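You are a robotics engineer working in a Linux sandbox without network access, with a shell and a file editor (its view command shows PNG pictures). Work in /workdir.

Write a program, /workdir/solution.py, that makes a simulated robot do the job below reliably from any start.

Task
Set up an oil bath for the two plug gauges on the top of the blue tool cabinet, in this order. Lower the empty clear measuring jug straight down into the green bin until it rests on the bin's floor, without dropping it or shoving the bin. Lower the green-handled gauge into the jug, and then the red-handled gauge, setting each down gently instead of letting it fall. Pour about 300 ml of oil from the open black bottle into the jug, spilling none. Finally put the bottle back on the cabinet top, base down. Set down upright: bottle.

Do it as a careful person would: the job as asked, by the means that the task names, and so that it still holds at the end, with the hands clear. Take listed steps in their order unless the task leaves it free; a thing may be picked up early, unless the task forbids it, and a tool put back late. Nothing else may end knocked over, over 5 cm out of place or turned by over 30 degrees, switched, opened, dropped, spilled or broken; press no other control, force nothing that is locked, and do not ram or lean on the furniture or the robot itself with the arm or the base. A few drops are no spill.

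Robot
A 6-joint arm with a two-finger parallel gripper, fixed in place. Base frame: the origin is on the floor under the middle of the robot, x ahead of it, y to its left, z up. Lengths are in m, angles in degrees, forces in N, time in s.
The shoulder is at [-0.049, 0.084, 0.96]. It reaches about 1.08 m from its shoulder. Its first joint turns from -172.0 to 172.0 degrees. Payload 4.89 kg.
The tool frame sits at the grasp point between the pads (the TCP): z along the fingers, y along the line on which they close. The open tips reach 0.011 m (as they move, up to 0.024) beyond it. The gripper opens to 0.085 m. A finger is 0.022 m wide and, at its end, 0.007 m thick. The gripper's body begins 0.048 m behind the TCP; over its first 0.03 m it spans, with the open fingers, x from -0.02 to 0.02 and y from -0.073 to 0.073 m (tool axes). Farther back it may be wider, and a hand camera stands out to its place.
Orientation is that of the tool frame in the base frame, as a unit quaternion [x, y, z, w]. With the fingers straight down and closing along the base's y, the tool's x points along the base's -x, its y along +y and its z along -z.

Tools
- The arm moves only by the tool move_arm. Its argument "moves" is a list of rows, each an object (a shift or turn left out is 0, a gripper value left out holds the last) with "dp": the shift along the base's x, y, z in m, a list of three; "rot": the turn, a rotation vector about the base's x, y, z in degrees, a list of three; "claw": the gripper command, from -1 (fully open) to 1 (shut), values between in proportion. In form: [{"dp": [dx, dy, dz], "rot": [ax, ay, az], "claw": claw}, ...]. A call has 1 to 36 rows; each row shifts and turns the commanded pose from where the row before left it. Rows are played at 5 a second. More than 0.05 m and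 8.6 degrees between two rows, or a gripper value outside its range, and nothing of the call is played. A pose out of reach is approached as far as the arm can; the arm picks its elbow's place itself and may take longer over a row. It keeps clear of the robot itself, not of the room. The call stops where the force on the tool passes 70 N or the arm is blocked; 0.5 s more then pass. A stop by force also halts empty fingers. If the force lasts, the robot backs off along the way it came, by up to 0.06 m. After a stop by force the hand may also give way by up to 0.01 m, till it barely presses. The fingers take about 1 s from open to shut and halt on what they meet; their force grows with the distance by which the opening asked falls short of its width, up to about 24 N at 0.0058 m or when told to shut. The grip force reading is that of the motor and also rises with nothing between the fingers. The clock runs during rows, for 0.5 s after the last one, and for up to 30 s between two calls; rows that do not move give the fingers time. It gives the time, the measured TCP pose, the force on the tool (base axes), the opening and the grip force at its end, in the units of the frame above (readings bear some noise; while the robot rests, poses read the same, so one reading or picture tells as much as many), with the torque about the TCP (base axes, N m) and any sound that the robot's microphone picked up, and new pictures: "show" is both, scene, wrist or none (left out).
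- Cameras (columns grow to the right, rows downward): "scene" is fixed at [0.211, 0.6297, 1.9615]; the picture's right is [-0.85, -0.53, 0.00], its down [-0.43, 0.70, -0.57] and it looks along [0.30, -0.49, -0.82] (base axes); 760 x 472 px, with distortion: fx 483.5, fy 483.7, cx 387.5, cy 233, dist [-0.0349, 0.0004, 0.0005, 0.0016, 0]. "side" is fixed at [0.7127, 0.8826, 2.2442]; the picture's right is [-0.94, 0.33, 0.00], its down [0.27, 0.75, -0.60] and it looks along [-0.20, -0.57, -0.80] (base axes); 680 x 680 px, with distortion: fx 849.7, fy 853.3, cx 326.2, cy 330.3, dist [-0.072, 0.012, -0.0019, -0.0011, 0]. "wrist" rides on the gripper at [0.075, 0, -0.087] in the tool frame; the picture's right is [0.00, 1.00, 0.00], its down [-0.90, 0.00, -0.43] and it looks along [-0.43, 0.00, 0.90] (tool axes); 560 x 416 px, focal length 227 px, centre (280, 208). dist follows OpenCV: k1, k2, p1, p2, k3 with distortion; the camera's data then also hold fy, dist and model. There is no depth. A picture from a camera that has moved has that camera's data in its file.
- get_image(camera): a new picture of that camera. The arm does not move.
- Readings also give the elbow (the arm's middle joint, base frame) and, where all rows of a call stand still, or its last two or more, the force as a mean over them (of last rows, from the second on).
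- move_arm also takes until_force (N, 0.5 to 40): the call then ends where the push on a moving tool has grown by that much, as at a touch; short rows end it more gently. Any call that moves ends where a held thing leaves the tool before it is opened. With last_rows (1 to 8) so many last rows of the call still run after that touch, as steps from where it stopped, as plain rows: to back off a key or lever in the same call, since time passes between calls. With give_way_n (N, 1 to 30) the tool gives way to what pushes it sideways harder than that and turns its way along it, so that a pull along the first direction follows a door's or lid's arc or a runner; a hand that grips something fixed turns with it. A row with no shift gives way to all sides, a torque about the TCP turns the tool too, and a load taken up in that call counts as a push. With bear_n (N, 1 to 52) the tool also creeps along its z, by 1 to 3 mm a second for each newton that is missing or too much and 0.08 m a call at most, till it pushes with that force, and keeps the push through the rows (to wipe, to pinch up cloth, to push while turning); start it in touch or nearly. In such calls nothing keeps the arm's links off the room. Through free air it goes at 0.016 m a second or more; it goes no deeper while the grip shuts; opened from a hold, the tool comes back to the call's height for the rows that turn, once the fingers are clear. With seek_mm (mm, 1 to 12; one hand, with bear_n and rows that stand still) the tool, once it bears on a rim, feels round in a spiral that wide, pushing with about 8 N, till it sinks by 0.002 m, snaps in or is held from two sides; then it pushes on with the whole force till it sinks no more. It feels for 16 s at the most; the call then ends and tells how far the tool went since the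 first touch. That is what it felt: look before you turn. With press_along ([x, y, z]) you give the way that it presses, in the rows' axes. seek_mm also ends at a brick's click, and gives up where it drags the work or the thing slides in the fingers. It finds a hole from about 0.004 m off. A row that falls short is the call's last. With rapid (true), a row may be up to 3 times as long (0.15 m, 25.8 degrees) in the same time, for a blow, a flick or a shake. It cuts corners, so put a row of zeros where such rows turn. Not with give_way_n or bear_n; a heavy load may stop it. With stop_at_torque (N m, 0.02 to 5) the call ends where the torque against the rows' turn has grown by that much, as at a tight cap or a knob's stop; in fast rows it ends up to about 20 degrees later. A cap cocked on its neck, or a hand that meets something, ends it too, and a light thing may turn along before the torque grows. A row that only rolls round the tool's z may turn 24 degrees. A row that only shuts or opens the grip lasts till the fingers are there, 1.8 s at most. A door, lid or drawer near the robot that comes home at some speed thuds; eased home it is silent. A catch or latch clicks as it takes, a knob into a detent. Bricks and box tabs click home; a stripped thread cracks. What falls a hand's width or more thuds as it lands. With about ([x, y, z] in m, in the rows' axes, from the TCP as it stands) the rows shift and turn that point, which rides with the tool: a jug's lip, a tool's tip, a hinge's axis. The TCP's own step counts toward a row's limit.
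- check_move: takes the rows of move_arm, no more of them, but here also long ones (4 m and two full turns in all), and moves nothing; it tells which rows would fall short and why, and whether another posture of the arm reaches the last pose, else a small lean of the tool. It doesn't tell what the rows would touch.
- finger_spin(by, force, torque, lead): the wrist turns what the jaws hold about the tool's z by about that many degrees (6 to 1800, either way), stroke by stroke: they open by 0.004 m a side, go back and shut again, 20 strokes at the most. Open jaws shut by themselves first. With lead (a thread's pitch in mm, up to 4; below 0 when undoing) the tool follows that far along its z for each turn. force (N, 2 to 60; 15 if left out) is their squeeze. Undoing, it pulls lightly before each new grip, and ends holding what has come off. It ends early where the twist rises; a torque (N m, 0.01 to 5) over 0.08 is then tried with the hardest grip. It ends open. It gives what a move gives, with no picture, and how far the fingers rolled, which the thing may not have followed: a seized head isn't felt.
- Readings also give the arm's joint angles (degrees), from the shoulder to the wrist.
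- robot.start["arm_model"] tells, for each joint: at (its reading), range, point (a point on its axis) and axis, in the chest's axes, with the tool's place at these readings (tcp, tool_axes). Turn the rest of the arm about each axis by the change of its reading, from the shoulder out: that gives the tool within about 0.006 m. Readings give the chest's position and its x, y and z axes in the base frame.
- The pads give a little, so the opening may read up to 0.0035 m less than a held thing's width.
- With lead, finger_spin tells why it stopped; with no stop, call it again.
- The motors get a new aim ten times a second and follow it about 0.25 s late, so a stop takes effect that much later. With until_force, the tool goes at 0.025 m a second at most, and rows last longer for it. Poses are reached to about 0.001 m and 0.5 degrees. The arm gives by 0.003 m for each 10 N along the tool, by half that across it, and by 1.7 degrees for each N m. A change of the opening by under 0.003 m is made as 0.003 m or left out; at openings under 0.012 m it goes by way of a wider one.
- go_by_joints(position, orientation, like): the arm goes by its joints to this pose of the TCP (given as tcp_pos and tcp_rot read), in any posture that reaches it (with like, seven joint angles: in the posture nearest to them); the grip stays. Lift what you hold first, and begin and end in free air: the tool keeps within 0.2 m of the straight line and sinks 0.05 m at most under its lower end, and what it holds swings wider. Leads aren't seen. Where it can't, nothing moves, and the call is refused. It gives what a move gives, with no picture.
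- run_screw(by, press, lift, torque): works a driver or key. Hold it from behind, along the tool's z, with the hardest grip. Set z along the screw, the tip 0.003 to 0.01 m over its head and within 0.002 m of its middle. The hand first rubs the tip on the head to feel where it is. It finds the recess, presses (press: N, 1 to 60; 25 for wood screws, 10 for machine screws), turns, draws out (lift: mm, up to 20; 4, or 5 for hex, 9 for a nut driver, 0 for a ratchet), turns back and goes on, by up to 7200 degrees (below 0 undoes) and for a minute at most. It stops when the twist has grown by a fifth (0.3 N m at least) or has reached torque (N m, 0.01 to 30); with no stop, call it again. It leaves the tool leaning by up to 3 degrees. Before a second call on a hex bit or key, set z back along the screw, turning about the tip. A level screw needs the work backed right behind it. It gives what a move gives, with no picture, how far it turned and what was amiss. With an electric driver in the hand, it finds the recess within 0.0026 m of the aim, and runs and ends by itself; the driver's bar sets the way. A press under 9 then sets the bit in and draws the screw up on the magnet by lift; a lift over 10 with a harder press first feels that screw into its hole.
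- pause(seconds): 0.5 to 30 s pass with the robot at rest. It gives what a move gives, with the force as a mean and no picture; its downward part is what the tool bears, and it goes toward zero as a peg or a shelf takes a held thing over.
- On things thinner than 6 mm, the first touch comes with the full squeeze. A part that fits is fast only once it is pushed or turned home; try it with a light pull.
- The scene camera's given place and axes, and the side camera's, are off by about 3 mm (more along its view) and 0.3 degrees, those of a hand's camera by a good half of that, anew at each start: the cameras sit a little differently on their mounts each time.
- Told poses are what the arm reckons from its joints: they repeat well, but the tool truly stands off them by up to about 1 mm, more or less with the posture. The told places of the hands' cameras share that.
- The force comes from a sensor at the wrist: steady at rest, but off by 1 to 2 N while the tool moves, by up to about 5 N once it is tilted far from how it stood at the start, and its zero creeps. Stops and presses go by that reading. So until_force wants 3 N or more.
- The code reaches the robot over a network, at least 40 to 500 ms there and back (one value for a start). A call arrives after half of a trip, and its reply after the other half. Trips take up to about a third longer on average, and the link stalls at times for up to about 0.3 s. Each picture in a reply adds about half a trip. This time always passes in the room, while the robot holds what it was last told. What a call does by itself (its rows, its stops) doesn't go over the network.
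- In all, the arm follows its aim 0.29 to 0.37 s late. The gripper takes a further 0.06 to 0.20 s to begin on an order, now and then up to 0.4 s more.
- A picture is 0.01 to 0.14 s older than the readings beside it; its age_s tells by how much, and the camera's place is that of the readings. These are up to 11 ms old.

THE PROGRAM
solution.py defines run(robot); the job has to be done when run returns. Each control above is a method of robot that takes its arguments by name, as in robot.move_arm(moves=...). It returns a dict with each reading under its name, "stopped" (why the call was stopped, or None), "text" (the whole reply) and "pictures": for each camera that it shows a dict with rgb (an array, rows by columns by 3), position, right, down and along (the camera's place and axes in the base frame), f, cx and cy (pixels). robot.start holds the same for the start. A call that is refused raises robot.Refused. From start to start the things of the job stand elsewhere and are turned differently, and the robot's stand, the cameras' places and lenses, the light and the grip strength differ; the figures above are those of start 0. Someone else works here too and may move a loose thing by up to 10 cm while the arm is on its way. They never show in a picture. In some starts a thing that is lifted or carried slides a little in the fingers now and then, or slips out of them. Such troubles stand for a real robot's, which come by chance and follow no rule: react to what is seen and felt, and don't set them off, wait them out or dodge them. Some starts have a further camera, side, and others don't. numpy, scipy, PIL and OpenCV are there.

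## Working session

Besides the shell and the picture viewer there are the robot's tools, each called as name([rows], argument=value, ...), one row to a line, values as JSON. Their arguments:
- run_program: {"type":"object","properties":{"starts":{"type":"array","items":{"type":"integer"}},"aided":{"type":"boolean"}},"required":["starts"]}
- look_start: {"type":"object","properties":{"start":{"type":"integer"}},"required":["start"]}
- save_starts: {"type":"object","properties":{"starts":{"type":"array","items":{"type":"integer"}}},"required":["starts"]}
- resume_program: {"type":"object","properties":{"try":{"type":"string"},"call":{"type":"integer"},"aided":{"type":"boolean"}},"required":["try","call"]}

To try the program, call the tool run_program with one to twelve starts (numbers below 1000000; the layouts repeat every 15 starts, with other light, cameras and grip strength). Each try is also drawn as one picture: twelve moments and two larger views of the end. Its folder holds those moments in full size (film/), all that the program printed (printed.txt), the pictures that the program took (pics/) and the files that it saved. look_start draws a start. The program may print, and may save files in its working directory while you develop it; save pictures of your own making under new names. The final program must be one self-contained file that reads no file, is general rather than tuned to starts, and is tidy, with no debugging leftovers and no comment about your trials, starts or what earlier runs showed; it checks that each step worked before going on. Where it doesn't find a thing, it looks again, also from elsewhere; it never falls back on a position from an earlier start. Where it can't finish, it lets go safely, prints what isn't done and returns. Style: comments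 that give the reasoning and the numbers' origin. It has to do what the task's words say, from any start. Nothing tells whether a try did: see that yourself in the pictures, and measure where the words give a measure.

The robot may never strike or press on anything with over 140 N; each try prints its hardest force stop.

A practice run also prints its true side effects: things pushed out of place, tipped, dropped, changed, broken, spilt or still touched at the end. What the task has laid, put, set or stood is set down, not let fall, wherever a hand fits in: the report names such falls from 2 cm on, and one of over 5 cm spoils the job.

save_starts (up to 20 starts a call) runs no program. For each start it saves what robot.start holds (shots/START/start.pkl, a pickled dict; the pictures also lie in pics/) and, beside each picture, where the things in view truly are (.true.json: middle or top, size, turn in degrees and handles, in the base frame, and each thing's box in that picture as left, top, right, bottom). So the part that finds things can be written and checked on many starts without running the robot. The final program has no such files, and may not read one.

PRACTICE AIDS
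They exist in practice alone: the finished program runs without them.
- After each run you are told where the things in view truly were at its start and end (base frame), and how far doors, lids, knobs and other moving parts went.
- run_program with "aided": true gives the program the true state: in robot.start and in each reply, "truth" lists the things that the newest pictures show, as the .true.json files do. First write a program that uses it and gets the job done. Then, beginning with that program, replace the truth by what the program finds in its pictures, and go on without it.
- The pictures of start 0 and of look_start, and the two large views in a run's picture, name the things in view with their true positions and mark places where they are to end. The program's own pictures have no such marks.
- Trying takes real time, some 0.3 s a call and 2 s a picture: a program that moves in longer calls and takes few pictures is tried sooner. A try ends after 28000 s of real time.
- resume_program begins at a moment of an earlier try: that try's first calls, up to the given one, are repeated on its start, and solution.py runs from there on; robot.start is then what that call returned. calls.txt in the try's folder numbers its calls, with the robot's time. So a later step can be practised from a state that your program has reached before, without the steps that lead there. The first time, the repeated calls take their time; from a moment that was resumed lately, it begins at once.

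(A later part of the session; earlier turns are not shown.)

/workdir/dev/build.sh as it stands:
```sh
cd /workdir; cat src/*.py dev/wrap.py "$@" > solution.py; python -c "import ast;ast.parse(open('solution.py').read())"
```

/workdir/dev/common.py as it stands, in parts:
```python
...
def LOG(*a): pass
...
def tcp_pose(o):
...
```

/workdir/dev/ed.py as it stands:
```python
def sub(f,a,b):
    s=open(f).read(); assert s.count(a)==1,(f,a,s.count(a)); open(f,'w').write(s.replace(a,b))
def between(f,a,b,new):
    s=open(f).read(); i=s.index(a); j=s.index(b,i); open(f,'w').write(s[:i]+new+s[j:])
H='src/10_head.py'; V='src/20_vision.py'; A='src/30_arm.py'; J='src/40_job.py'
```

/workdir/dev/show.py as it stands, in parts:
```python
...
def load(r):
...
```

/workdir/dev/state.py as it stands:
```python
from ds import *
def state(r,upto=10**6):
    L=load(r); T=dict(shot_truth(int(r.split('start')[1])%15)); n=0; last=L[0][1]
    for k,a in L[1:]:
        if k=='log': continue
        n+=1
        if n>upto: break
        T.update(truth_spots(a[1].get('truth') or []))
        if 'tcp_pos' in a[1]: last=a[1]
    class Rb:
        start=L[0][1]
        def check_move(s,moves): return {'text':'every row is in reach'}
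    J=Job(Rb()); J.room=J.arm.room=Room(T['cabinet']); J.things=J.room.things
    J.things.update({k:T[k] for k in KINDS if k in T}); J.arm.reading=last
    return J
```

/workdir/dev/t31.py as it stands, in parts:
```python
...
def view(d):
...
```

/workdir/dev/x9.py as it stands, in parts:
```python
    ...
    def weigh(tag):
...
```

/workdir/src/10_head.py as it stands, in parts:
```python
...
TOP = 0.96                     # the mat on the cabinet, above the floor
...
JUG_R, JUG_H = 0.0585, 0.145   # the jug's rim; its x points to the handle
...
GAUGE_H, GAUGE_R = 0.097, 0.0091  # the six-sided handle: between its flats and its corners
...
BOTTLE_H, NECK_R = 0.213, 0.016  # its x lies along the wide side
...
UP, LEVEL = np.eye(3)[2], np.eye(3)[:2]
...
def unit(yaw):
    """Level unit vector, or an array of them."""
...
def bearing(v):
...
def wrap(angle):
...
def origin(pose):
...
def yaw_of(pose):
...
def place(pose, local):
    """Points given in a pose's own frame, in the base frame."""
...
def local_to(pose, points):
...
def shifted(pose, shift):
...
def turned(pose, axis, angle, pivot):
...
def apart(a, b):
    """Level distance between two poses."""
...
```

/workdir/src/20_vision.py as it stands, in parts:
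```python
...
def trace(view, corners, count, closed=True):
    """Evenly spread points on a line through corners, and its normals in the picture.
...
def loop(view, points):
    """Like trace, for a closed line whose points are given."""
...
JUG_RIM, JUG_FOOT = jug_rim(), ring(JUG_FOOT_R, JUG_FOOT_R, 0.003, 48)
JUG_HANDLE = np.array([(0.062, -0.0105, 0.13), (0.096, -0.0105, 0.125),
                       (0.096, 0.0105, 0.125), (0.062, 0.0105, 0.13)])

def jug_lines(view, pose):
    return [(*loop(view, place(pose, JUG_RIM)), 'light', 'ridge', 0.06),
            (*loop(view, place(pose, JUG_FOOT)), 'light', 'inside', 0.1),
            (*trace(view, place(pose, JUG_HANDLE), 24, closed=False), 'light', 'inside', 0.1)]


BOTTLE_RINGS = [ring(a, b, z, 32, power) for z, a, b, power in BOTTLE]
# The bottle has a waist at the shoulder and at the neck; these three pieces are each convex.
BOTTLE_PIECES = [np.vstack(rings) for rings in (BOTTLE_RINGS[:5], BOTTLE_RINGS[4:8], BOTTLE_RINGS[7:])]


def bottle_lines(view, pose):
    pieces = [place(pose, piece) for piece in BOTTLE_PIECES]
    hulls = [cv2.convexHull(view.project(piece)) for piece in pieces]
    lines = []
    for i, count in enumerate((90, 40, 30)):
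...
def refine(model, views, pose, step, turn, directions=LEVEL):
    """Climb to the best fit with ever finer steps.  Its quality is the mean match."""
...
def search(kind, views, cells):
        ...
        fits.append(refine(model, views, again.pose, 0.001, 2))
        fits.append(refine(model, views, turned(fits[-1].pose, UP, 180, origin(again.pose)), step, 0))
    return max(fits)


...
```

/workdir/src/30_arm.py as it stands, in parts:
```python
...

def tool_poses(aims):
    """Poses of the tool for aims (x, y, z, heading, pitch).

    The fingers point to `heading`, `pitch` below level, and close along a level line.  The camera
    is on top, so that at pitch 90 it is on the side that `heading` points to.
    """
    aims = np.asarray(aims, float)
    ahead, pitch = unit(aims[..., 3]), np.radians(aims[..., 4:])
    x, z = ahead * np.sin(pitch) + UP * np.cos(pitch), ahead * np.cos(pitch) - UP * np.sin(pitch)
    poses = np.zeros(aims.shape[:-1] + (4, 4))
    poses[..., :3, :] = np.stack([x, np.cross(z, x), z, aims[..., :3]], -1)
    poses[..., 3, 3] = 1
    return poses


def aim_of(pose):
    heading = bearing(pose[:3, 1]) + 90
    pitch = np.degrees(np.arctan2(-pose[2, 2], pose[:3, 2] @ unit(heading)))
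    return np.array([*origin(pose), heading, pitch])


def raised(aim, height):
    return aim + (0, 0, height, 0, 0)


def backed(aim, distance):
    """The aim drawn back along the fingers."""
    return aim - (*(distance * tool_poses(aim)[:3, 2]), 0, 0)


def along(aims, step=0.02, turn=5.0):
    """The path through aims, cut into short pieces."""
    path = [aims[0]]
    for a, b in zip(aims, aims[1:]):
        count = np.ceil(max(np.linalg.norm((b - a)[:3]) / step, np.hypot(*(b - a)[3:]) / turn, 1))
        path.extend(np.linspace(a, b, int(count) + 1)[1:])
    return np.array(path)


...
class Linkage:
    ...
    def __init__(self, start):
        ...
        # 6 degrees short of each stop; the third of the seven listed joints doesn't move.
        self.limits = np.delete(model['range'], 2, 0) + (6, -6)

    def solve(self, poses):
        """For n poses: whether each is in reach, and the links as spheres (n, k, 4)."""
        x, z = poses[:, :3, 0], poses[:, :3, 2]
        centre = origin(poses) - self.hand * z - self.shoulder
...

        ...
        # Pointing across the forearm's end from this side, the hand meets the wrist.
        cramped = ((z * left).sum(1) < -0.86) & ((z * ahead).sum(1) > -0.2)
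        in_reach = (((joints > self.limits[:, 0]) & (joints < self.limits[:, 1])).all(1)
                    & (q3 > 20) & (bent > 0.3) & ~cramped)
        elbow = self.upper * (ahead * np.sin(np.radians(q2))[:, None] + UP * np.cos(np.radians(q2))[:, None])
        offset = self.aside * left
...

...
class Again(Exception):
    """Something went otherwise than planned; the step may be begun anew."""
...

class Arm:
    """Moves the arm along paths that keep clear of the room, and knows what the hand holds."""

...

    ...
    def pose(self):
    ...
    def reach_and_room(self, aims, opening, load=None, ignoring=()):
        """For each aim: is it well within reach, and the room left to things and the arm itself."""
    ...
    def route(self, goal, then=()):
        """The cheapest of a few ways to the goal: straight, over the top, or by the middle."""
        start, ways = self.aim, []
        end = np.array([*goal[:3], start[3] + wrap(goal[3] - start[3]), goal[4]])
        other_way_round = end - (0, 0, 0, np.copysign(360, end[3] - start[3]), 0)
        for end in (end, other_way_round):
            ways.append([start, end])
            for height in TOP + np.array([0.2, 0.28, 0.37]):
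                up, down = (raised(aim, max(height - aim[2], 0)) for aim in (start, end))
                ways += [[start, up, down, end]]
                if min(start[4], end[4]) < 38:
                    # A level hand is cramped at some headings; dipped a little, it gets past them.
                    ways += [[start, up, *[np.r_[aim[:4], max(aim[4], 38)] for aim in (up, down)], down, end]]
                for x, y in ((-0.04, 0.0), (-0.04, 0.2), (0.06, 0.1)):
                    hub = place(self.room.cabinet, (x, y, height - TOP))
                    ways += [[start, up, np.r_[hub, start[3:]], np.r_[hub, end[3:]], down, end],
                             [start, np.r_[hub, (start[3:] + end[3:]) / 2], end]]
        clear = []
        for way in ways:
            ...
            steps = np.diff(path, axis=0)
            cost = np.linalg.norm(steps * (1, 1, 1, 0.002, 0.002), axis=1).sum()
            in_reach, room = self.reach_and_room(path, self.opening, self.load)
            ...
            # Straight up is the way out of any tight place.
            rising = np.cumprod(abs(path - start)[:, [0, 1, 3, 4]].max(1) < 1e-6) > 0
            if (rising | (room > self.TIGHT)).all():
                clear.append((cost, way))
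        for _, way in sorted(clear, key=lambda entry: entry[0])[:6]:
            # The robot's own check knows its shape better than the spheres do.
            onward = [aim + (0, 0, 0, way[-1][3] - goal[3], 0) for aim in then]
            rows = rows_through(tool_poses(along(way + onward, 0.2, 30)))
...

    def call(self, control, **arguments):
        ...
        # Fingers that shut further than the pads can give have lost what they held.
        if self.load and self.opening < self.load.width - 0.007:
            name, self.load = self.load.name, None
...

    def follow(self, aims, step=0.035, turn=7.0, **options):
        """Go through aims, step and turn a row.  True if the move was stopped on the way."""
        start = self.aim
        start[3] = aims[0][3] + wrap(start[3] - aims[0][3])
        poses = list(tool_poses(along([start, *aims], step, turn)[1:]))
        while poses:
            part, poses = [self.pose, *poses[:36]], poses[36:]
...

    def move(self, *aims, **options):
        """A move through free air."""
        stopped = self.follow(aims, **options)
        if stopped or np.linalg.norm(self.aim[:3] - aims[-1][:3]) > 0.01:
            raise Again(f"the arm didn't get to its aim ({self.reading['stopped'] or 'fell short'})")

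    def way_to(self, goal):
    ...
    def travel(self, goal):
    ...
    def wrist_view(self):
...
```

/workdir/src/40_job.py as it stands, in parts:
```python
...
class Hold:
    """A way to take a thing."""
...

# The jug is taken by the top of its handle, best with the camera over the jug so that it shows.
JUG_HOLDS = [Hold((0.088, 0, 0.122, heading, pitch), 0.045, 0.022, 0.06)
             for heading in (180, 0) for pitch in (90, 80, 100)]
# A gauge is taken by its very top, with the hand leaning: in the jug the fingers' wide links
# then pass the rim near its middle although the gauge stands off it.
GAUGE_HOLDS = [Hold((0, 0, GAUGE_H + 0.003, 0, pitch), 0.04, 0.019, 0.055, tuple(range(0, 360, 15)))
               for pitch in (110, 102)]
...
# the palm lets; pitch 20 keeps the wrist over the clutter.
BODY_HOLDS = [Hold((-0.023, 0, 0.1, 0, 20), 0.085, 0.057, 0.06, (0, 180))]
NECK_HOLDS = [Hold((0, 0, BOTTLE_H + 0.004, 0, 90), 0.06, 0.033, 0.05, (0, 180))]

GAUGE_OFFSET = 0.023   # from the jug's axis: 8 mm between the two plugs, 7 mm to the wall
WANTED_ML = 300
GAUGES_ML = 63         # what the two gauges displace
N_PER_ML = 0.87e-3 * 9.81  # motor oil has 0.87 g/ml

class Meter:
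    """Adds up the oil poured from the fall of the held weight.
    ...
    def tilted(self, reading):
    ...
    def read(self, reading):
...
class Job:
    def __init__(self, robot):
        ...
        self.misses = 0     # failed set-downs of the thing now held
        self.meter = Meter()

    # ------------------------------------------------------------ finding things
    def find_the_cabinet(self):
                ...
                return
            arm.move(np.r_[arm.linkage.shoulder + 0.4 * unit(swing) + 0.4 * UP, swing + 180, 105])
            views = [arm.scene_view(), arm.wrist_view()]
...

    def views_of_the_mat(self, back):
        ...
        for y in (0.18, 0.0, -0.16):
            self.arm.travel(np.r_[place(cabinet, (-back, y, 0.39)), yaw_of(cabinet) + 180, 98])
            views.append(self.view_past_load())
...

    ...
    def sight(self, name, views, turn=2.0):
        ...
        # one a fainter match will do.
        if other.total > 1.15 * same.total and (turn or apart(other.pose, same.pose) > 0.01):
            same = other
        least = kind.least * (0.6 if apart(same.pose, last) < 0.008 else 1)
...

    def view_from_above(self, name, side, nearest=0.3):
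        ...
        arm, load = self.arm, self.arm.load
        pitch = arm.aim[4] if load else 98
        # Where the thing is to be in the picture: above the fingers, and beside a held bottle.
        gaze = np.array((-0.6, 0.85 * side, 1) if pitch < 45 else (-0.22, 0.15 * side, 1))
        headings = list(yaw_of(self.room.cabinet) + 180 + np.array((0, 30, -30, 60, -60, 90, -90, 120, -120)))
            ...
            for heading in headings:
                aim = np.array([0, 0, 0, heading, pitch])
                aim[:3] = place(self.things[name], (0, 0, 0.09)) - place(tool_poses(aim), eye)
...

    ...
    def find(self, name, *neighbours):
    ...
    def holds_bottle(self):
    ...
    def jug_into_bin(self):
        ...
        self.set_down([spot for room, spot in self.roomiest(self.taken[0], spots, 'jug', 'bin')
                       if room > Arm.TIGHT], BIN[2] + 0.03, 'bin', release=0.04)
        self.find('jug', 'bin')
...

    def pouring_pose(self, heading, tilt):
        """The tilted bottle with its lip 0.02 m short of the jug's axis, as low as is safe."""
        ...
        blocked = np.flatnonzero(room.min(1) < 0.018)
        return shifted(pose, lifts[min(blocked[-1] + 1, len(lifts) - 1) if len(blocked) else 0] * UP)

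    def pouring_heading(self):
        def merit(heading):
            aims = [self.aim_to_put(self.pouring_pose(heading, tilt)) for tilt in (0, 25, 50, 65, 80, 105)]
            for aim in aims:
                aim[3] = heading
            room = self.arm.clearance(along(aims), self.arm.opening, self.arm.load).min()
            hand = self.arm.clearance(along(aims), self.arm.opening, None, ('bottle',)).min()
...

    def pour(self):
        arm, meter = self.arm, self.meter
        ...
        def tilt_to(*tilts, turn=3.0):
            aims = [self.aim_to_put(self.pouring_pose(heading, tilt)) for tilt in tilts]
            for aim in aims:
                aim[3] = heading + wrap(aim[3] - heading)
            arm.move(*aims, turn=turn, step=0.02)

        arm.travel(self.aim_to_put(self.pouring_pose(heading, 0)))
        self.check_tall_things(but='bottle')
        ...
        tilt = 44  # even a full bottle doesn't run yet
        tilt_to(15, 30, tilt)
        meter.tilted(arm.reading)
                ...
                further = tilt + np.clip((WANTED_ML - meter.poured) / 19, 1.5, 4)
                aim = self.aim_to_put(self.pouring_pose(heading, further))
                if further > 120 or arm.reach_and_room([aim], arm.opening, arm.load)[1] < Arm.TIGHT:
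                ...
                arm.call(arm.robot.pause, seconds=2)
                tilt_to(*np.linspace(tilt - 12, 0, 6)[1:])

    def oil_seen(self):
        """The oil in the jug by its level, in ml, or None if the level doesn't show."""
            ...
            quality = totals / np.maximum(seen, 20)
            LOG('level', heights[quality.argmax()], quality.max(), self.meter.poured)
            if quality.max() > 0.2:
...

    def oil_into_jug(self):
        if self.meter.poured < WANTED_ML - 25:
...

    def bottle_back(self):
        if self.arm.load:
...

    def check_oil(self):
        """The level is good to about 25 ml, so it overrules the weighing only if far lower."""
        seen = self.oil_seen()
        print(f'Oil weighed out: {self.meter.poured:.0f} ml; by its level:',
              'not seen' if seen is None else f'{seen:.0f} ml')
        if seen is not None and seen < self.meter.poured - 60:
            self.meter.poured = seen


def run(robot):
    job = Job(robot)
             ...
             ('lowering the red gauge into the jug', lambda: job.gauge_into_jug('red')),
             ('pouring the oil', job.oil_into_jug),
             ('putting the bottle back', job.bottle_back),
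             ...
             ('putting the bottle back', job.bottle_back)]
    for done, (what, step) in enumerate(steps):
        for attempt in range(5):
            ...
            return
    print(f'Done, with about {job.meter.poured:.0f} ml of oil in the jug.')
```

View /workdir/dev/m.png

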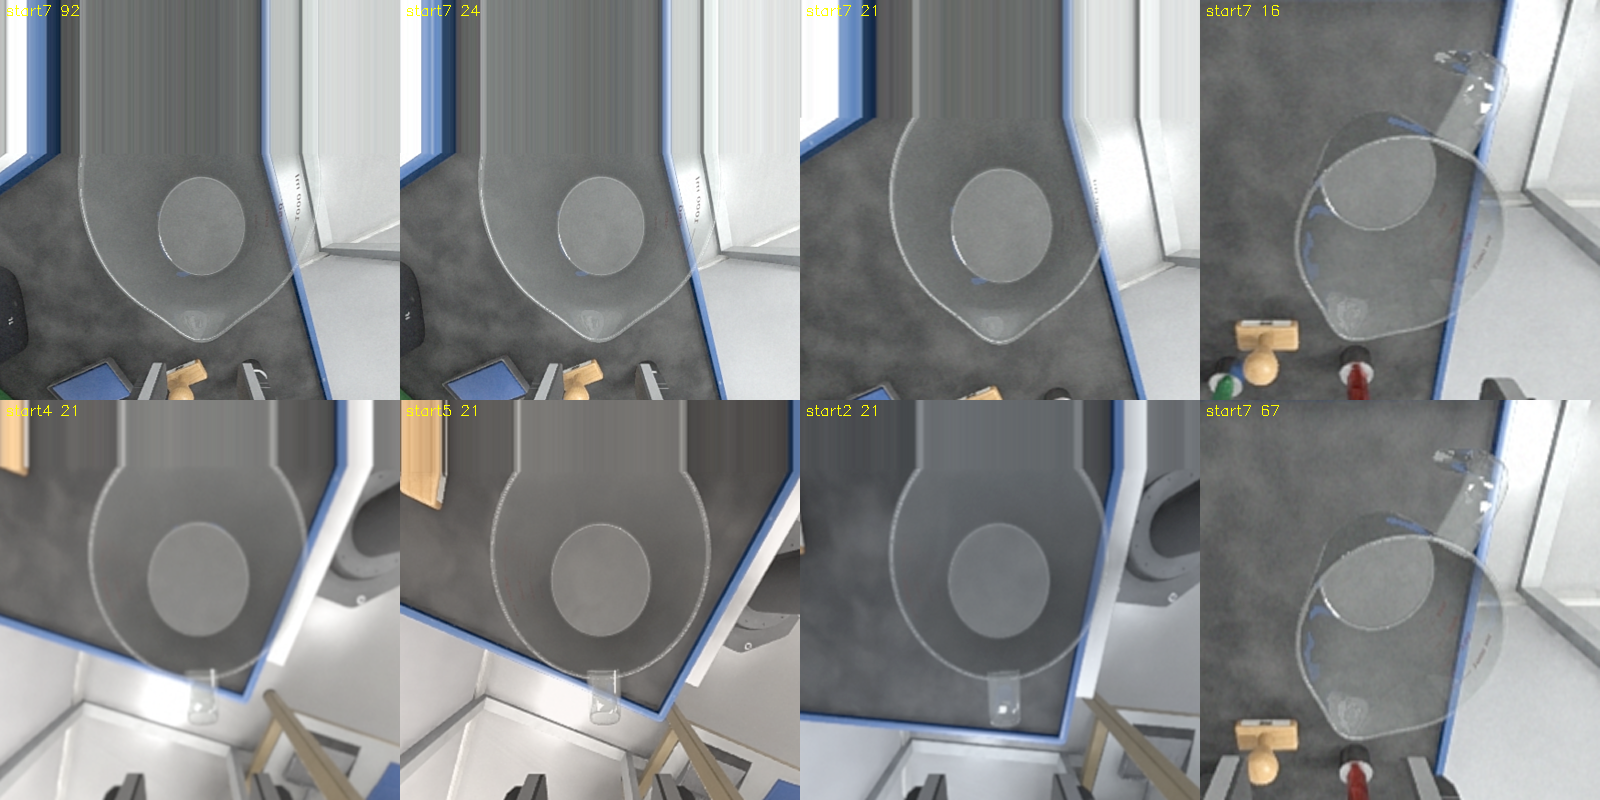

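```bash
cd /workdir && cp -r src dev/src_020 && cat > /tmp/e1.py <<'E'
import sys; sys.path.insert(0,'dev')
from ed import *
between(V,'def jug_lines(view, pose):','BOTTLE_RINGS =','''def jug_lines(view, pose):
    rim, foot = loop(view, place(pose, JUG_RIM)), loop(view, place(pose, JUG_FOOT))
    # The floor is a bright disc only where it is seen through the mouth; elsewhere, a thin line.
    eye = local_to(pose, view.eye)
    at_rim = JUG_FOOT + (eye - JUG_FOOT) * JUG_H / eye[2]
    bare = np.hypot(*at_rim.T[:2]) < JUG_R - 0.003
    # The spout tells the yaw, so its 60 degrees of the rim count three times.
    spout = [(rim[0][50:71], rim[1][50:71], 'light', 'ridge', 0.06)] * 2
    return [(*rim, 'light', 'ridge', 0.06), *spout,
            (foot[0][bare], foot[1][bare], 'light', 'inside', 0.1),
            (foot[0][~bare], foot[1][~bare], 'light', 'ridge', 0.06),
            (*trace(view, place(pose, JUG_HANDLE), 24, closed=False), 'light', 'inside', 0.1)]


''')
sub(V,"fits.append(refine(model, views, turned(fits[-1].pose, UP, 180, origin(again.pose)), step, 0))",
 "flipped = refine(model, views, turned(fits[-1].pose, UP, 180, origin(again.pose)), step, 0)\n        fits.append(refine(model, views, flipped.pose, 0.001, 2))")

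between(A,'def tool_poses(aims):','def along(','''def tool_poses(aims):
    """Poses of the tool for aims (x, y, z, heading, pitch, roll).

    The fingers point to `heading`, `pitch` below level, and close along a line that is `roll` off
    level.  The camera is on top, so that at pitch 90 it is on the side that `heading` points to.
    """
    aims = np.asarray(aims, float)
    pitch, roll = np.radians(aims[..., 4:5]), np.radians(aims[..., 5:])
    ahead, up = unit(aims[..., 3]), UP * np.cos(roll) + unit(aims[..., 3] - 90) * np.sin(roll)
    x, z = ahead * np.sin(pitch) + up * np.cos(pitch), ahead * np.cos(pitch) - up * np.sin(pitch)
    poses = np.zeros(aims.shape[:-1] + (4, 4))
    poses[..., :3, :] = np.stack([x, np.cross(z, x), z, aims[..., :3]], -1)
    poses[..., 3, 3] = 1
    return poses


def aim_of(pose):
    x, y, z = pose[:3, :3].T
    heading = bearing(y) + 90
    pitch, roll = np.arctan2(x @ unit(heading), z @ unit(heading)), -np.arcsin(y[2])
    return np.array([*origin(pose), heading, *np.degrees([pitch, roll])])


def raised(aim, height):
    return aim + (0, 0, height, 0, 0, 0)


def backed(aim, distance):
    """The aim drawn back along the fingers."""
    return aim - (*(distance * tool_poses(aim)[:3, 2]), 0, 0, 0)


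def headed(aim, near):
    """The same aim, its heading counted within half a turn of `near`."""
    return np.r_[aim[:3], near + wrap(aim[3] - near), aim[4:]]


''')
sub(A,"np.hypot(*(b - a)[3:]) / turn","np.linalg.norm((b - a)[3:]) / turn")
sub(A,'''        self.limits = np.delete(model['range'], 2, 0) + (6, -6)
''','''        self.limits = np.delete(model['range'], 2, 0) + (6, -6)
        # Beyond these the upper arm meets the robot's body, the elbow is all but straight, and
        # the hand folds back onto the forearm.
        self.limits[[0, 2, 3], 0] = -85, 22, 10
''')
sub(A,'''        in_reach = (((joints > self.limits[:, 0]) & (joints < self.limits[:, 1])).all(1)
                    & (q3 > 20) & (bent > 0.3) & ~cramped)
''','''        cramped = ((z * left).sum(1) < -0.78) & ((z * ahead).sum(1) > -0.2)
        in_reach = ((joints > self.limits[:, 0]) & (joints < self.limits[:, 1])).all(1)
        in_reach &= (bent > 0.3) & ~cramped
''')
sub(A,'''        cramped = ((z * left).sum(1) < -0.86) & ((z * ahead).sum(1) > -0.2)
''','')
between(A,"        start, ways = self.aim, []","        clear = []",'''        start, ways = self.aim, []
        end = headed(goal, start[3])
        other_way_round = end - (0, 0, 0, np.copysign(360, end[3] - start[3]), 0, 0)
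        for end in (end, other_way_round):
            ways.append([start, end])
            for height in TOP + np.array([0.2, 0.3, 0.39]):
                up, down = (raised(aim, max(height - aim[2], 0)) for aim in (start, end))
                # A level hand is cramped at some headings; dipped, it gets past them.
                first, last = (np.r_[aim[:4], max(aim[4], DIP), aim[5]] for aim in (up, down))
                ways += [[start, up, down, end], [start, up, first, last, down, end]]
                for x, y in ((-0.04, 0.0), (-0.04, 0.2), (0.06, 0.1)):
                    hub = place(self.room.cabinet, (x, y, height - TOP))
                    ways += [[start, up, np.r_[hub, first[3:]], np.r_[hub, last[3:]], down, end],
                             [start, np.r_[hub, (first[3:] + last[3:]) / 2], end]]
''')
sub(A,"steps * (1, 1, 1, 0.002, 0.002)","steps * np.repeat((1, 0.002), 3)")
sub(A,"abs(path - start)[:, [0, 1, 3, 4]].max(1)","np.delete(abs(path - start), 2, 1).max(1)")
sub(A,"key=lambda entry: entry[0])[:6]:","key=lambda entry: entry[0])[:15]:")
sub(A,"onward = [aim + (0, 0, 0, way[-1][3] - goal[3], 0) for aim in then]","onward = [headed(aim, way[-1][3]) for aim in then]")
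sub(A,'''        start = self.aim
        start[3] = aims[0][3] + wrap(start[3] - aims[0][3])
        poses = list(tool_poses(along([start, *aims], step, turn)[1:]))
''','''        poses = list(tool_poses(along([headed(self.aim, aims[0][3]), *aims], step, turn)[1:]))
''')
sub(A,'''class Arm:
''','''DIP = 45  # from this pitch on the wrist is free at any heading


class Arm:
''')
sub(A,"self.opening < self.load.width - 0.007:","self.opening < max(self.load.width - 0.007, self.load.width / 2):")

between(J,"# The jug is taken by the top","# A gauge is taken by its very top",'''# The jug is pinched by its rim, where it hangs plumb and can't droop as it could by the handle:
# 35 degrees to the side of the handle, which keeps the outer finger inside the bin, with the pads
# leaning like the wall.
JUG_HOLDS = [Hold((*(0.0572 * unit(azimuth) + 0.14 * UP), azimuth + 90 * side, pitch, 4.5 * side), 0.03, 0.002, 0.06)
             for pitch in (90, 80, 100) for azimuth in (35, -35) for side in (1, -1)]
''')
sub(J,"Hold((0, 0, GAUGE_H + 0.003, 0, pitch),","Hold((0, 0, GAUGE_H + 0.003, 0, pitch, 0),")
sub(J,"Hold((-0.023, 0, 0.1, 0, 20),","Hold((-0.023, 0, 0.1, 0, 20, 0),")
sub(J,"Hold((0, 0, BOTTLE_H + 0.004, 0, 90),","Hold((0, 0, BOTTLE_H + 0.004, 0, 90, 0),")
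sub(J,"0.4 * UP, swing + 180, 105])","0.4 * UP, swing + 180, 105, 0])")
sub(J,"yaw_of(cabinet) + 180, 98])","yaw_of(cabinet) + 180, 98, 0])")
sub(J,'''        if other.total > 1.15 * same.total and (turn or apart(other.pose, same.pose) > 0.01):
''','''        elsewhere = apart(other.pose, same.pose) > 0.01
        if (turn or elsewhere) and other.total > (1.15 if elsewhere else 1.05) * same.total:
''')
sub(J,'''        pitch = arm.aim[4] if load else 98
''','''        pitch, roll = (max(arm.aim[4], DIP), arm.aim[5]) if load else (98, 0)
''')
sub(J,"if pitch < 45 else","if self.holds_bottle() else")
sub(J,"aim = np.array([0, 0, 0, heading, pitch])","aim = np.array([0, 0, 0, heading, pitch, roll])")
sub(J,'''            aims = [self.aim_to_put(self.pouring_pose(heading, tilt)) for tilt in (0, 25, 50, 65, 80, 105)]
            for aim in aims:
                aim[3] = heading
''','''            aims = [self.pouring_aim(heading, tilt) for tilt in (CARRY_TILT, 50, 65, 80, 105)]
''')
sub(J,"    def pouring_pose(self, heading, tilt):","    def pouring_aim(self, heading, tilt):")
sub(J,'''        return shifted(pose, lifts[min(blocked[-1] + 1, len(lifts) - 1) if len(blocked) else 0] * UP)
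''','''        lift = lifts[min(blocked[-1] + 1, len(lifts) - 1) if len(blocked) else 0]
        return headed(raised(self.aim_to_put(pose), lift), heading)
''')
sub(J,'''            aims = [self.aim_to_put(self.pouring_pose(heading, tilt)) for tilt in tilts]
            for aim in aims:
                aim[3] = heading + wrap(aim[3] - heading)
            arm.move(*aims, turn=turn, step=0.02)
''','''            arm.move(*[self.pouring_aim(heading, tilt) for tilt in tilts], turn=turn, step=0.02)
''')
sub(J,"arm.travel(self.aim_to_put(self.pouring_pose(heading, 0)))","arm.travel(self.pouring_aim(heading, CARRY_TILT))")
sub(J,"tilt_to(15, 30, tilt)","tilt_to(35, tilt)")
sub(J,"aim = self.aim_to_put(self.pouring_pose(heading, further))","aim = self.pouring_aim(heading, further)")
sub(J,"np.linspace(tilt - 12, 0, 6)[1:]","np.linspace(tilt - 12, CARRY_TILT, 6)[1:]")
sub(J,"GAUGE_OFFSET = 0.023 ","CARRY_TILT = DIP - 20    # of the bottle on its way; it is far from running over at that\nGAUGE_OFFSET = 0.023 ")
sub(J,"BIN[2] + 0.03, 'bin', release=0.04)","BIN[2] + 0.03, 'bin', release=0.022)")
E
python /tmp/e1.py && cat > /tmp/t.py <<'E'
import sys; sys.path.insert(0,'dev')
from show import *
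a=np.array([.1,.2,.3,40,70,-7.]); print(aim_of(tool_poses(a)))
for h in JUG_HOLDS[:4]: print(np.round(h.aim,3), np.round(tool_poses(h.aim)[:3,2]@unit(bearing(np.array(h.aim[:3]))),3))
for r in sorted(os.listdir('runs')):
    if r.startswith('020'):
        m=[a for k,a in load(r) if k=='log' and a[0]=='meter']
        if m: print(r,[round(x[1]) for x in m if x[2]>0][0],round(m[-1][1]),end='; ')
E
python /tmp/t.py; cat dev/t7.py dev/t15.py
```

```text
[ 0.1  0.2  0.3 40.  70.  -7. ]
[  0.047   0.033   0.14  125.     90.      4.5  ] -0.078
[  0.047   0.033   0.14  -55.     90.     -4.5  ] -0.078
[ 0.047 -0.033  0.14  55.    90.     4.5  ] -0.078
[   0.047   -0.033    0.14  -125.      90.      -4.5  ] -0.078
020_start10 72 94; 020_start11 76 87; 020_start13 64 91; 020_start2 60 94; 020_start3 56 82; 020_start5 72 87; 020_start6 44 84; 020_start8 76 90; 020_start9 76 88; # offline planning test with true poses
from common import *
def at(J,d,aim,op):
    P=tool_poses(aim); J.arm.reading=dict(d,opening=op,tcp_pos=origin(P),tcp_rot=Rotation.from_matrix(P[:3,:3]).as_quat())
for s in range(15):
    d=pickle.load(open(f'shots/{s}/start.pkl','rb')); T=shot_truth(s)
    class Rb:
        start=d
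        def check_move(s,moves): return {'text':'every row is in reach'}
    J=Job(Rb()); J.room=J.arm.room=Room(T['cabinet']); J.things=J.room.things
    J.things.update({k:T[k] for k in KINDS if k in T})
    out=[]
    t=time.time()
    for nm,H in (('jug',JUG_HOLDS),('green',GAUGE_HOLDS),('red',GAUGE_HOLDS),('bottle',BODY_HOLDS)):
        r,h,p=J.choose(nm,H)
        if nm=='jug':
            e=[(0,0)]; J.things["jug"]=J.things["bin"]@J.roomiest(h,[upright(FLOOR*UP-.015*unit(y),y) for y in (0,180)],"jug","bin")[0][1]
        elif nm!='bottle': del J.things[nm]
    out.append('%s %.3f %s h%.0f'%(nm,r,np.round(origin(p)[:2],2),h.on(p)[3]))
    if r>.01:
        J.arm.load=Load('bottle',np.linalg.inv(tool_poses(BODY_HOLDS[0].aim)),.057); at(J,d,raised(h.on(p),.04),.057)
        try: h=J.pouring_heading(); out.append('pour %d'%h+str(np.round([place(J.pouring_pose(h,t),(NECK_R,0,BOTTLE_H))[2]-TOP-.149 for t in (50,60,70,80,90)],3)))
        except Again as e: out.append(str(e))
    print(s,np.round(origin(J.things['jug'])[:2],2),*out,'%.1f'%(time.time()-t),sep=' | ')
from state import *
for r,n in (('015_start6',123),('015_start3',156)):
    J=state(r,n); arm=J.arm
    arm.load=load_=Load('bottle',np.linalg.inv(tool_poses(BODY_HOLDS[0].aim)),.057)
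    J.things['bottle']=shifted(arm.pose@arm.load.grip,(0,0,-.04))
    print(r,np.round(arm.aim,3),arm.clearance([arm.aim,raised(arm.aim,.1),raised(arm.aim,.2)],.057,arm.load))
    pitch=20
    for side in (1,-1):
      gaze = np.array((-0.6, 0.85 * side, 1))
      for distance in np.arange(.3, 0.6, 0.04):
        eye = (0.075, 0, -0.087) + distance * gaze / np.linalg.norm(gaze); o=[]
        for heading in range(0,360,30):
            aim = np.array([0, 0, 0, heading, pitch],float)
            aim[:3] = place(J.things['jug'], (0, 0, 0.09)) - place(tool_poses(aim), eye)
            h,c=arm.headroom([aim])[0], arm.clearance([aim], arm.opening, arm.load)[0]
            if min(h,c)>.02: o.append((heading,arm.route(aim) is not None))
        print(side,round(distance,2),round(h,3),o)
```

```bash
cd /workdir && python dev/show.py m 020_start6 020_start3; python dev/calls.py 020_start6 160 215 | grep -v check_ | cut -c1-160 | tail -32; cat runs/020_start6/printed.txt
```

```text
== 020_start6
190 292.3 meter 44 22.8 3.9 3
194 296.8 meter 48.0 25.5 0.0 3
198 301.3 meter 52.0 35.7 1.7 3
202 305.8 meter 56.0 41.1 0.5631 3
206 310.3 meter 60.0 45.6 0.6072 3
210 314.8 meter 64.0 43.9 0.0 3
214 319.3 meter 68.0 58.1 2.4 3
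218 323.8 meter 72.0 72.5 2.0 3
224 330.5 meter 76.0 158.0 4.3 5
230 337.3 meter 80.0 248.0 4.0 5
234 341.6 meter 82.7 277.6 4.3 3
238 345.9 meter 84.2 307.3 4.3 3
== 020_start3
192 335.3 meter 44 0.0 0.0 3
197 341.2 meter 48.0 0.0 0.0 3
202 347.0 meter 52.0 0.0 0.0 3
207 353.0 meter 56.0 20.1 2.7 3
211 358.3 meter 60.0 27.8 0.5977 3
215 363.7 meter 64.0 27.3 0.0 3
219 369.1 meter 68.0 26.1 0.0 3
223 374.4 meter 72.0 58.5 4.1 3
229 382.5 meter 76.0 155.2 2.8 5
236 391.9 meter 80.0 256.9 3.2 6
240 397.0 meter 82.3 308.2 6.3 3
184 [248] move_arm 21  284.0 [  0.666  -0.128   1.235 -60.157  22.055  -0.15 ] J [-8.0, 7.8, 0.0, 102.8, 167.1, 137.0, -154.3] op 0.0573 F [-2.1, 3.5, -9.3]  
185 [249] get_image scene
186 [251] get_image wrist
187 [253] move_arm 15  288.9 [  0.634  -0.072   1.191 -59.919  65.426   0.166] J [-13.2, 2.4, 0.0, 88.1, 108.1, 107.5, -136.0] op 0.0573 F [-0.1, 1.8, -8.6]  
188 [254] pause 0  290.0 [  0.634  -0.072   1.192 -59.814  65.968   0.113] J [-13.3, 2.6, 0.0, 87.6, 107.4, 107.2, -136.0] op 0.0573 F [-0.4, 1.5, -8.8]  
189 [255] pause 0  291.2 [  0.634  -0.072   1.192 -59.814  65.968   0.113] J [-13.3, 2.6, 0.0, 87.6, 107.4, 107.2, -136.0] op 0.0573 F [-0.4, 1.4, -8.8]  
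190 [256] pause 0  292.3 [  0.634  -0.072   1.192 -59.814  65.968   0.113] J [-13.3, 2.6, 0.0, 87.6, 107.4, 107.2, -136.0] op 0.0573 F [-0.4, 1.4, -8.7]  
191 [258] move_arm 2  293.4 [  0.632  -0.07    1.187 -59.95   69.928   0.009] J [-14.4, 3.3, 0.0, 86.0, 103.7, 104.2, -136.3] op 0.0573 F [-0.8, 1.0, -7.8]  
192 [259] pause 0  294.5 [  0.632  -0.07    1.187 -59.86   69.764  -0.05 ] J [-14.4, 3.3, 0.0, 86.0, 103.7, 104.2, -136.3] op 0.0573 F [-1.0, 0.8, -8.0]  
193 [260] pause 0  295.7 [  0.632  -0.07    1.187 -59.86   69.764  -0.05 ] J [-14.4, 3.3, 0.0, 86.0, 103.7, 104.2, -136.3] op 0.0573 F [-0.9, 0.8, -7.7]  
194 [261] pause 0  296.8 [  0.632  -0.07    1.187 -59.86   69.764  -0.05 ] J [-14.4, 3.3, 0.0, 86.0, 103.7, 104.2, -136.3] op 0.0573 F [-0.8, 0.9, -7.8]  
195 [263] move_arm 2  297.9 [  0.631  -0.067   1.186 -60.33   73.849   0.349] J [-15.5, 4.0, 0.0, 83.9, 99.8, 101.0, -136.3] op 0.0573 F [-0.6, 1.0, -8.9]  
196 [264] pause 0  299.0 [  0.631  -0.067   1.186 -60.33   73.849   0.349] J [-15.5, 4.0, 0.0, 83.9, 99.8, 101.0, -136.3] op 0.0573 F [-0.8, 0.9, -8.3]  
197 [265] pause 0  300.2 [  0.631  -0.067   1.186 -60.33   73.849   0.349] J [-15.5, 4.0, 0.0, 83.9, 99.8, 101.0, -136.3] op 0.0573 F [-0.7, 1.3, -8.3]  
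198 [266] pause 0  301.3 [  0.631  -0.067   1.186 -60.33   73.849   0.349] J [-15.5, 4.0, 0.0, 83.9, 99.8, 101.0, -136.3] op 0.0573 F [-0.8, 1.3, -8.3]  
199 [268] move_arm 2  302.4 [  0.63   -0.065   1.183 -59.836  78.321  -0.036] J [-16.6, 5.3, 0.0, 81.5, 95.3, 98.0, -137.4] op 0.0573 F [-0.8, 0.9, -8.1]  
200 [269] pause 0  303.5 [  0.63   -0.065   1.183 -59.836  78.321  -0.036] J [-16.6, 5.3, 0.0, 81.5, 95.4, 98.1, -137.3] op 0.0573 F [-0.4, 1.3, -8.1]  
201 [270] pause 0  304.7 [  0.63   -0.065   1.183 -59.836  78.321  -0.036] J [-16.6, 5.3, 0.0, 81.5, 95.4, 98.1, -137.3] op 0.0573 F [-0.7, 0.9, -8.2]  
202 [271] pause 0  305.8 [  0.63   -0.065   1.183 -59.836  78.321  -0.036] J [-16.6, 5.3, 0.0, 81.5, 95.4, 98.1, -137.3] op 0.0573 F [-0.8, 1.0, -8.2]  
203 [273] move_arm 2  306.9 [  0.629  -0.065   1.187 -59.763  81.779  -0.037] J [-17.7, 6.3, 0.0, 78.7, 91.0, 95.6, -138.1] op 0.0573 F [0.0, 1.1, -7.9]  
204 [274] pause 0  308.0 [  0.629  -0.065   1.187 -59.763  81.779  -0.037] J [-17.7, 6.3, 0.0, 78.7, 91.0, 95.6, -138.1] op 0.0573 F [0.0, 1.2, -8.1]  
205 [275] pause 0  309.1 [  0.629  -0.065   1.187 -59.763  81.779  -0.037] J [-17.7, 6.3, 0.0, 78.7, 91.0, 95.6, -138.1] op 0.0573 F [-0.2, 1.4, -7.8]  
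206 [276] pause 0  310.3 [  0.629  -0.065   1.187 -59.763  81.779  -0.037] J [-17.7, 6.3, 0.0, 78.7, 91.0, 95.6, -138.1] op 0.0573 F [-0.1, 1.3, -8.0]  
207 [278] move_arm 2  311.4 [  0.628  -0.063   1.19  -60.414  86.148  -0.012] J [-18.8, 7.7, 0.0, 75.7, 86.2, 92.5, -138.5] op 0.0573 F [0.4, 0.6, -8.2]  
208 [279] pause 0  312.5 [  0.628  -0.063   1.189 -60.414  86.148  -0.012] J [-18.8, 7.7, 0.0, 75.7, 86.3, 92.5, -138.5] op 0.0573 F [0.3, 0.9, -8.2]  
209 [280] pause 0  313.6 [  0.628  -0.063   1.189 -60.414  86.148  -0.012] J [-18.8, 7.7, 0.0, 75.7, 86.3, 92.5, -138.5] op 0.0573 F [0.2, 0.8, -8.3]  
210 [281] pause 0  314.8 [  0.628  -0.063   1.189 -60.414  86.148  -0.012] J [-18.8, 7.7, 0.0, 75.7, 86.3, 92.5, -138.5] op 0.0573 F [0.6, 0.9, -8.2]  
211 [283] move_arm 2  315.9 [  0.629  -0.063   1.193 -59.746  89.901   0.057] J [-19.8, 9.2, 0.0, 72.7, 82.0, 90.0, -140.0] op 0.0573 F [0.5, 0.7, -8.1]  
212 [284] pause 0  317.0 [  0.629  -0.063   1.193 -59.746  89.901   0.057] J [-19.8, 9.2, 0.0, 72.7, 82.0, 90.0, -140.0] op 0.0573 F [0.5, 0.6, -8.1]  
213 [285] pause 0  318.2 [  0.629  -0.063   1.193 -59.746  89.901   0.057] J [-19.8, 9.2, 0.0, 72.7, 82.0, 90.0, -140.0] op 0.0573 F [0.6, 0.8, -8.0]  
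214 [286] pause 0  319.3 [  0.629  -0.063   1.193 -59.746  89.901   0.057] J [-19.8, 9.2, 0.0, 72.7, 82.0, 90.0, -140.0] op 0.0573 F [0.6, 0.8, -8.0]  
215 [288] move_arm 2  320.4 [  0.628  -0.063   1.196 -60.305  93.936  -0.298] J [-20.9, 11.0, 0.0, 69.3, 77.0, 87.7, -140.6] op 0.0573 F [0.8, 0.1, -7.6]  
Oil weighed out: 311 ml; by its level: 280 ml
Done, with about 311 ml of oil in the jug.
```

```bash
cd /workdir && cat dev/tq.py; cat > dev/t34.py <<'E'
from show import *
for r in sorted(os.listdir('runs')):
    if not r[:3] in('020','018','019'): continue
    L=load(r); idx=[i for i,(k,a) in enumerate(L) if k=='pause']
    if not idx: continue
    def W(o):
        P=tcp_pose(o); F=np.array(o['ft_force']); T=np.array(o['torque'])+np.cross(.142*P[:3,2],F); a=aim_of(P)
        return T@unit(a[3]+90), .142*np.cos(np.radians(a[4]))+.023, a[4]
    mv=[i for i,(k,a) in enumerate(L) if k=='move_arm']
    b=[i for i in mv if i<idx[0]][-2]; e=[i for i in mv if i>idx[-1]]
    if not e: continue
    (t0,l0,p0),(t1,l1,p1)=W(L[b][1][1]),W(L[e[0]][1][1])
    # scatter of the means within rests before the flow
    M=[a for k,a in L if k=='log' and a[0]=='meter']; f=np.array([L[i][1][1]['mean force'][2] for i in idx[:12]]).reshape(4,3)/N_PER_ML
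    print(r,'T %.3f %.3f pitch %.1f %.1f'%(t0,t1,p0,p1),'ml %.0f'%((t0/l0-t1/l1)/N_PER_ML),'sd %.1f'%np.sqrt(f.var(1,ddof=1).mean()),'before onset',[round(x[2]) for x in M if x[2]<62][-3:],open(f'runs/{r}/printed.txt').read().split('Oil weighed out:')[-1][:34].strip())
E
python dev/t34.py; python - <<'E'
import sys; sys.path.insert(0,'dev')
from show import *
L=load('020_start6'); print([a[1]['text'] for k,a in L if k=='pause'][0])
E
```

```text
from show import *
np.set_printoptions(suppress=True)
L=load(sys.argv[1]); n=0
for i,(k,a) in enumerate(L):
    if k in('start','log'): continue
    n+=1; o=a[1]
    if int(sys.argv[2])<=n<=int(sys.argv[3]) and 'tcp_pos' in o and k!='check_move':
        P=tcp_pose(o); x=[t for t in o.get('truth') or [] if t['name']==FULL['bottle']]
        print(n,k,len(a[0].get('moves',())),o['time_s'],np.round(aim_of(P),3),'F',np.round(np.array(o['ft_force']),1),'Ty %.2f'%(np.array(o['torque'])@P[:3,1]),o['grip_force'],x[0]['tilt'] if x else '')
020_start10 T 1.022 0.561 pitch 17.7 29.1 ml 309 sd 2.2 before onset [13, 7, 6] 311 ml; by its level: 296 ml
Done
020_start11 T 1.167 0.672 pitch 22.9 26.2 ml 365 sd 1.3 before onset [0, 0, 0] 311 ml; by its level: 364 ml
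Done
020_start13 T 0.911 0.507 pitch 20.7 23.1 ml 298 sd 1.9 before onset [14, 14, 9] 302 ml; by its level: 286 ml
Done
020_start2 T 0.889 0.499 pitch 20.7 21.1 ml 293 sd 1.7 before onset [17, 23, 17] pouring the oil: the arm didn't ge
020_start3 T 1.287 0.877 pitch 20.9 21.2 ml 307 sd 3.5 before onset [27, 26, 59] 316 ml; by its level: 270 ml
Done
020_start5 T 1.259 0.783 pitch 20.9 21.8 ml 355 sd 3.7 before onset [0, 0, 21] 314 ml; by its level: 329 ml
Done
020_start6 T 1.172 0.773 pitch 22.1 22.5 ml 301 sd 4.1 before onset [46, 44, 58] 311 ml; by its level: 280 ml
Done
020_start8 T 1.208 0.668 pitch 18.2 22.2 ml 390 sd 0.9 before onset [0, 0, 32] 308 ml; by its level: 327 ml
Done
020_start9 T 1.073 0.654 pitch 19.7 21.5 ml 308 sd 1.6 before onset [0, 0, 30] 290 ml; by its level: 282 ml
Done
time_s: 290.0
tcp_pos: [0.6343, -0.0718, 1.1916]
tcp_rot: [0.848, -0.488, 0.181, 0.103]
ft_force: [-0.4, 1.5, -8.8]
mean force: [-0.44, 1.44, -8.75]
torque: [-0.23, -0.05, 0.0]
opening: 0.0573
grip_force: 35.7
joint angles: [-13.3, 2.6, 0.0, 87.6, 107.4, 107.2, -136.0]
elbow: [0.081, 0.002, 1.3849]
chest position: [0.0001, -0.0002, 0.9599]
chest axes: [[1.0, 0.0, -0.0002], [0.0, 1.0, 0.0], [0.0002, 0.0, 1.0]]
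```

```bash
cd /workdir && cat > /tmp/e2.py <<'E'
import sys; sys.path.insert(0,'dev')
from ed import *
sub(J,"for tilt in (CARRY_TILT, 50, 65, 80, 105)]","for tilt in (0, 25, 50, 65, 80, 105)]")
sub(J,"CARRY_TILT = DIP - 20    # of the bottle on its way; it is far from running over at that\n","")
between(J,"    def pour(self):","    def oil_seen(self):",'''    def weigh(self, aim):
        """The held bottle's weight in ml of oil, up to a constant.

        The force reading is off by 50 ml anew after each move, but the torque at the sensor is
        good to 4 ml at this lever, as long as the hand's pitch is the same.
        """
        arm, torques = self.arm, []
        arm.move(aim, step=0.02, turn=3.0)
        for _ in range(5):
            reading = arm.call(arm.robot.pause, seconds=0.5)
            torques.append(reading['torque'] + np.cross(SENSOR * arm.pose[:3, 2], reading['ft_force']))
        lever = SENSOR * np.cos(np.radians(aim[4])) - BODY_HOLDS[0].aim[0]
        LOG('weigh', np.mean(torques, 0) @ unit(aim[3] + 90) / lever / N_PER_ML, arm.aim[4])
        return np.mean(torques, 0) @ unit(aim[3] + 90) / lever / N_PER_ML

    def pour_portion(self, heading, portion):
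        """Tilt the bottle step by step till about so many ml have run out, and right it again."""
        arm, meter = self.arm, Meter()

        def tilt_to(*tilts, turn=3.0):
            arm.move(*[self.pouring_aim(heading, tilt) for tilt in tilts], turn=turn, step=0.02)

        tilt_to(15, 30, 44)  # even a full bottle doesn't run yet
        self.see_grip(arm.wrist_view())
        tilt = max(self.tilt - 8, 44)
        tilt_to(*np.linspace(44, tilt, 5))
        meter.tilted(arm.reading)
        try:
            while True:
                while len(meter.rest) < 4 or (meter.flow > 4.5 and meter.promised < portion - 5):
                    meter.read(arm.call(arm.robot.pause, seconds=0.5))
                LOG('meter', tilt, meter.poured, meter.flow, len(meter.rest))
                if meter.promised >= portion - 10:
                    break
                # Each degree lets out about 22 ml; 4 at a time keep the stream thin.
                further = tilt + np.clip((portion - meter.poured) / 22, 1.5, 4 if portion > 150 else 2.5)
                aim = self.pouring_aim(heading, further)
                if further > 120 or arm.reach_and_room([aim], arm.opening, arm.load)[1] < Arm.TIGHT:
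                    break
                tilt = further
                tilt_to(tilt)
                meter.tilted(arm.reading)
        finally:
            self.tilt, self.poured = tilt, self.poured + meter.promised
            if arm.load:
                # A quick tilt back cuts the stream; the last drops fall while the lip is still there.
                tilt_to(tilt - 12, turn=6)
                arm.call(arm.robot.pause, seconds=2)
                tilt_to(*np.linspace(tilt - 12, 20, 6)[1:])

    def pour(self):
        arm = self.arm
        self.take_bottle()
        self.find('jug', 'bin')
        heading = self.pouring_heading()
        scales = raised(self.pouring_aim(heading, 0), 0.02)
        arm.travel(scales)
        at_first = self.weigh(scales) + self.poured
        for _ in range(4):
            self.check_tall_things(but='bottle')
            # The meter errs by up to a fifth, so a large amount is left short, to be made up after.
            missing = WANTED_ML - self.poured
            self.pour_portion(heading, missing if missing < 150 else 0.7 * missing)
            self.poured = at_first - self.weigh(scales)
            LOG('poured', self.poured)
            if self.poured > WANTED_ML - 25:
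                return
        raise Again(f'only {self.poured:.0f} ml ran out of the bottle')

''')
sub(J,"quality.max(), self.meter.poured)","quality.max(), self.poured)")
between(J,"    def oil_into_jug(self):","    def bottle_back(self):","")
between(J,"    def check_oil(self):","def run(robot):",'''    def check_oil(self):
        seen = self.oil_seen()
        print(f'Oil weighed out: {self.poured:.0f} ml; by its level:',
              'not seen' if seen is None else f'{seen:.0f} ml')


''')
between(J,"             ('pouring the oil', job.oil_into_jug),","    for done,",'''             ('pouring the oil', job.pour),
             ('putting the bottle back', job.bottle_back),
             ('checking the oil', job.check_oil)]
''')
sub(J,"{job.meter.poured:.0f}","{job.poured:.0f}")
sub(J,"        self.meter = Meter()\n","        self.poured = self.tilt = 0.0  # the oil in the jug, and the tilt that the last of it took\n")
sub(J,"N_PER_ML =","SENSOR = 0.142         # from the force sensor to the TCP, as the readings' errors show\nN_PER_ML =")
sub(A,'''        stopped = self.follow(aims, **options)
        if stopped or''','''        stopped = self.follow(aims, **options)
        if not stopped and np.linalg.norm(self.aim[:3] - aims[-1][:3]) > 0.005:
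            stopped = self.follow(aims[-1:], **options)  # where its joints turn fast, the arm lags
        if stopped or''')
E
python /tmp/e2.py && sed -i 's/out.append(.pour %d.%h+str.*$/out.append("pour %d"%h)/' dev/t7.py && python dev/t7.py; bash dev/build.sh
```

```text
0 | [ 0.56 -0.11] | bottle 0.035 [0.5 0.1] h-23 | pour 0 | 0.7
1 | [ 0.59 -0.13] | bottle 0.029 [0.45 0.16] h-75 | pour 0 | 0.6
2 | [ 0.64 -0.14] | bottle -0.018 [0.56 0.09] h134 | 0.1
3 | [ 0.61 -0.15] | bottle -0.022 [ 0.65 -0.03] h1 | 0.1
4 | [ 0.64 -0.13] | bottle 0.025 [0.47 0.18] h193 | pour 255 | 0.6
5 | [ 0.57 -0.2 ] | bottle 0.041 [0.46 0.09] h199 | pour 300 | 0.6
6 | [ 0.67 -0.2 ] | bottle -0.032 [ 0.47 -0.09] h139 | 0.1
7 | [ 0.6  -0.13] | bottle -0.026 [0.49 0.05] h143 | 0.1
8 | [ 0.57 -0.21] | bottle -1.000 [ 0.53 -0.04] h171 | 0.1
9 | [ 0.71 -0.11] | bottle 0.019 [0.49 0.16] h199 | pour 315 | 0.6
10 | [ 0.6  -0.09] | bottle -0.022 [0.51 0.07] h180 | 0.1
11 | [ 0.55 -0.13] | bottle 0.019 [0.44 0.1 ] h156 | pour 255 | 0.6
12 | [ 0.46 -0.13] | bottle 0.011 [0.43 0.04] h240 | pour 255 | 0.6
13 | [ 0.66 -0.05] | bottle 0.043 [0.45 0.02] h-85 | pour 0 | 0.6
14 | [0.55 0.44] | bottle 0.017 [0.34 0.46] h-46 | pour 0 | 0.6
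```

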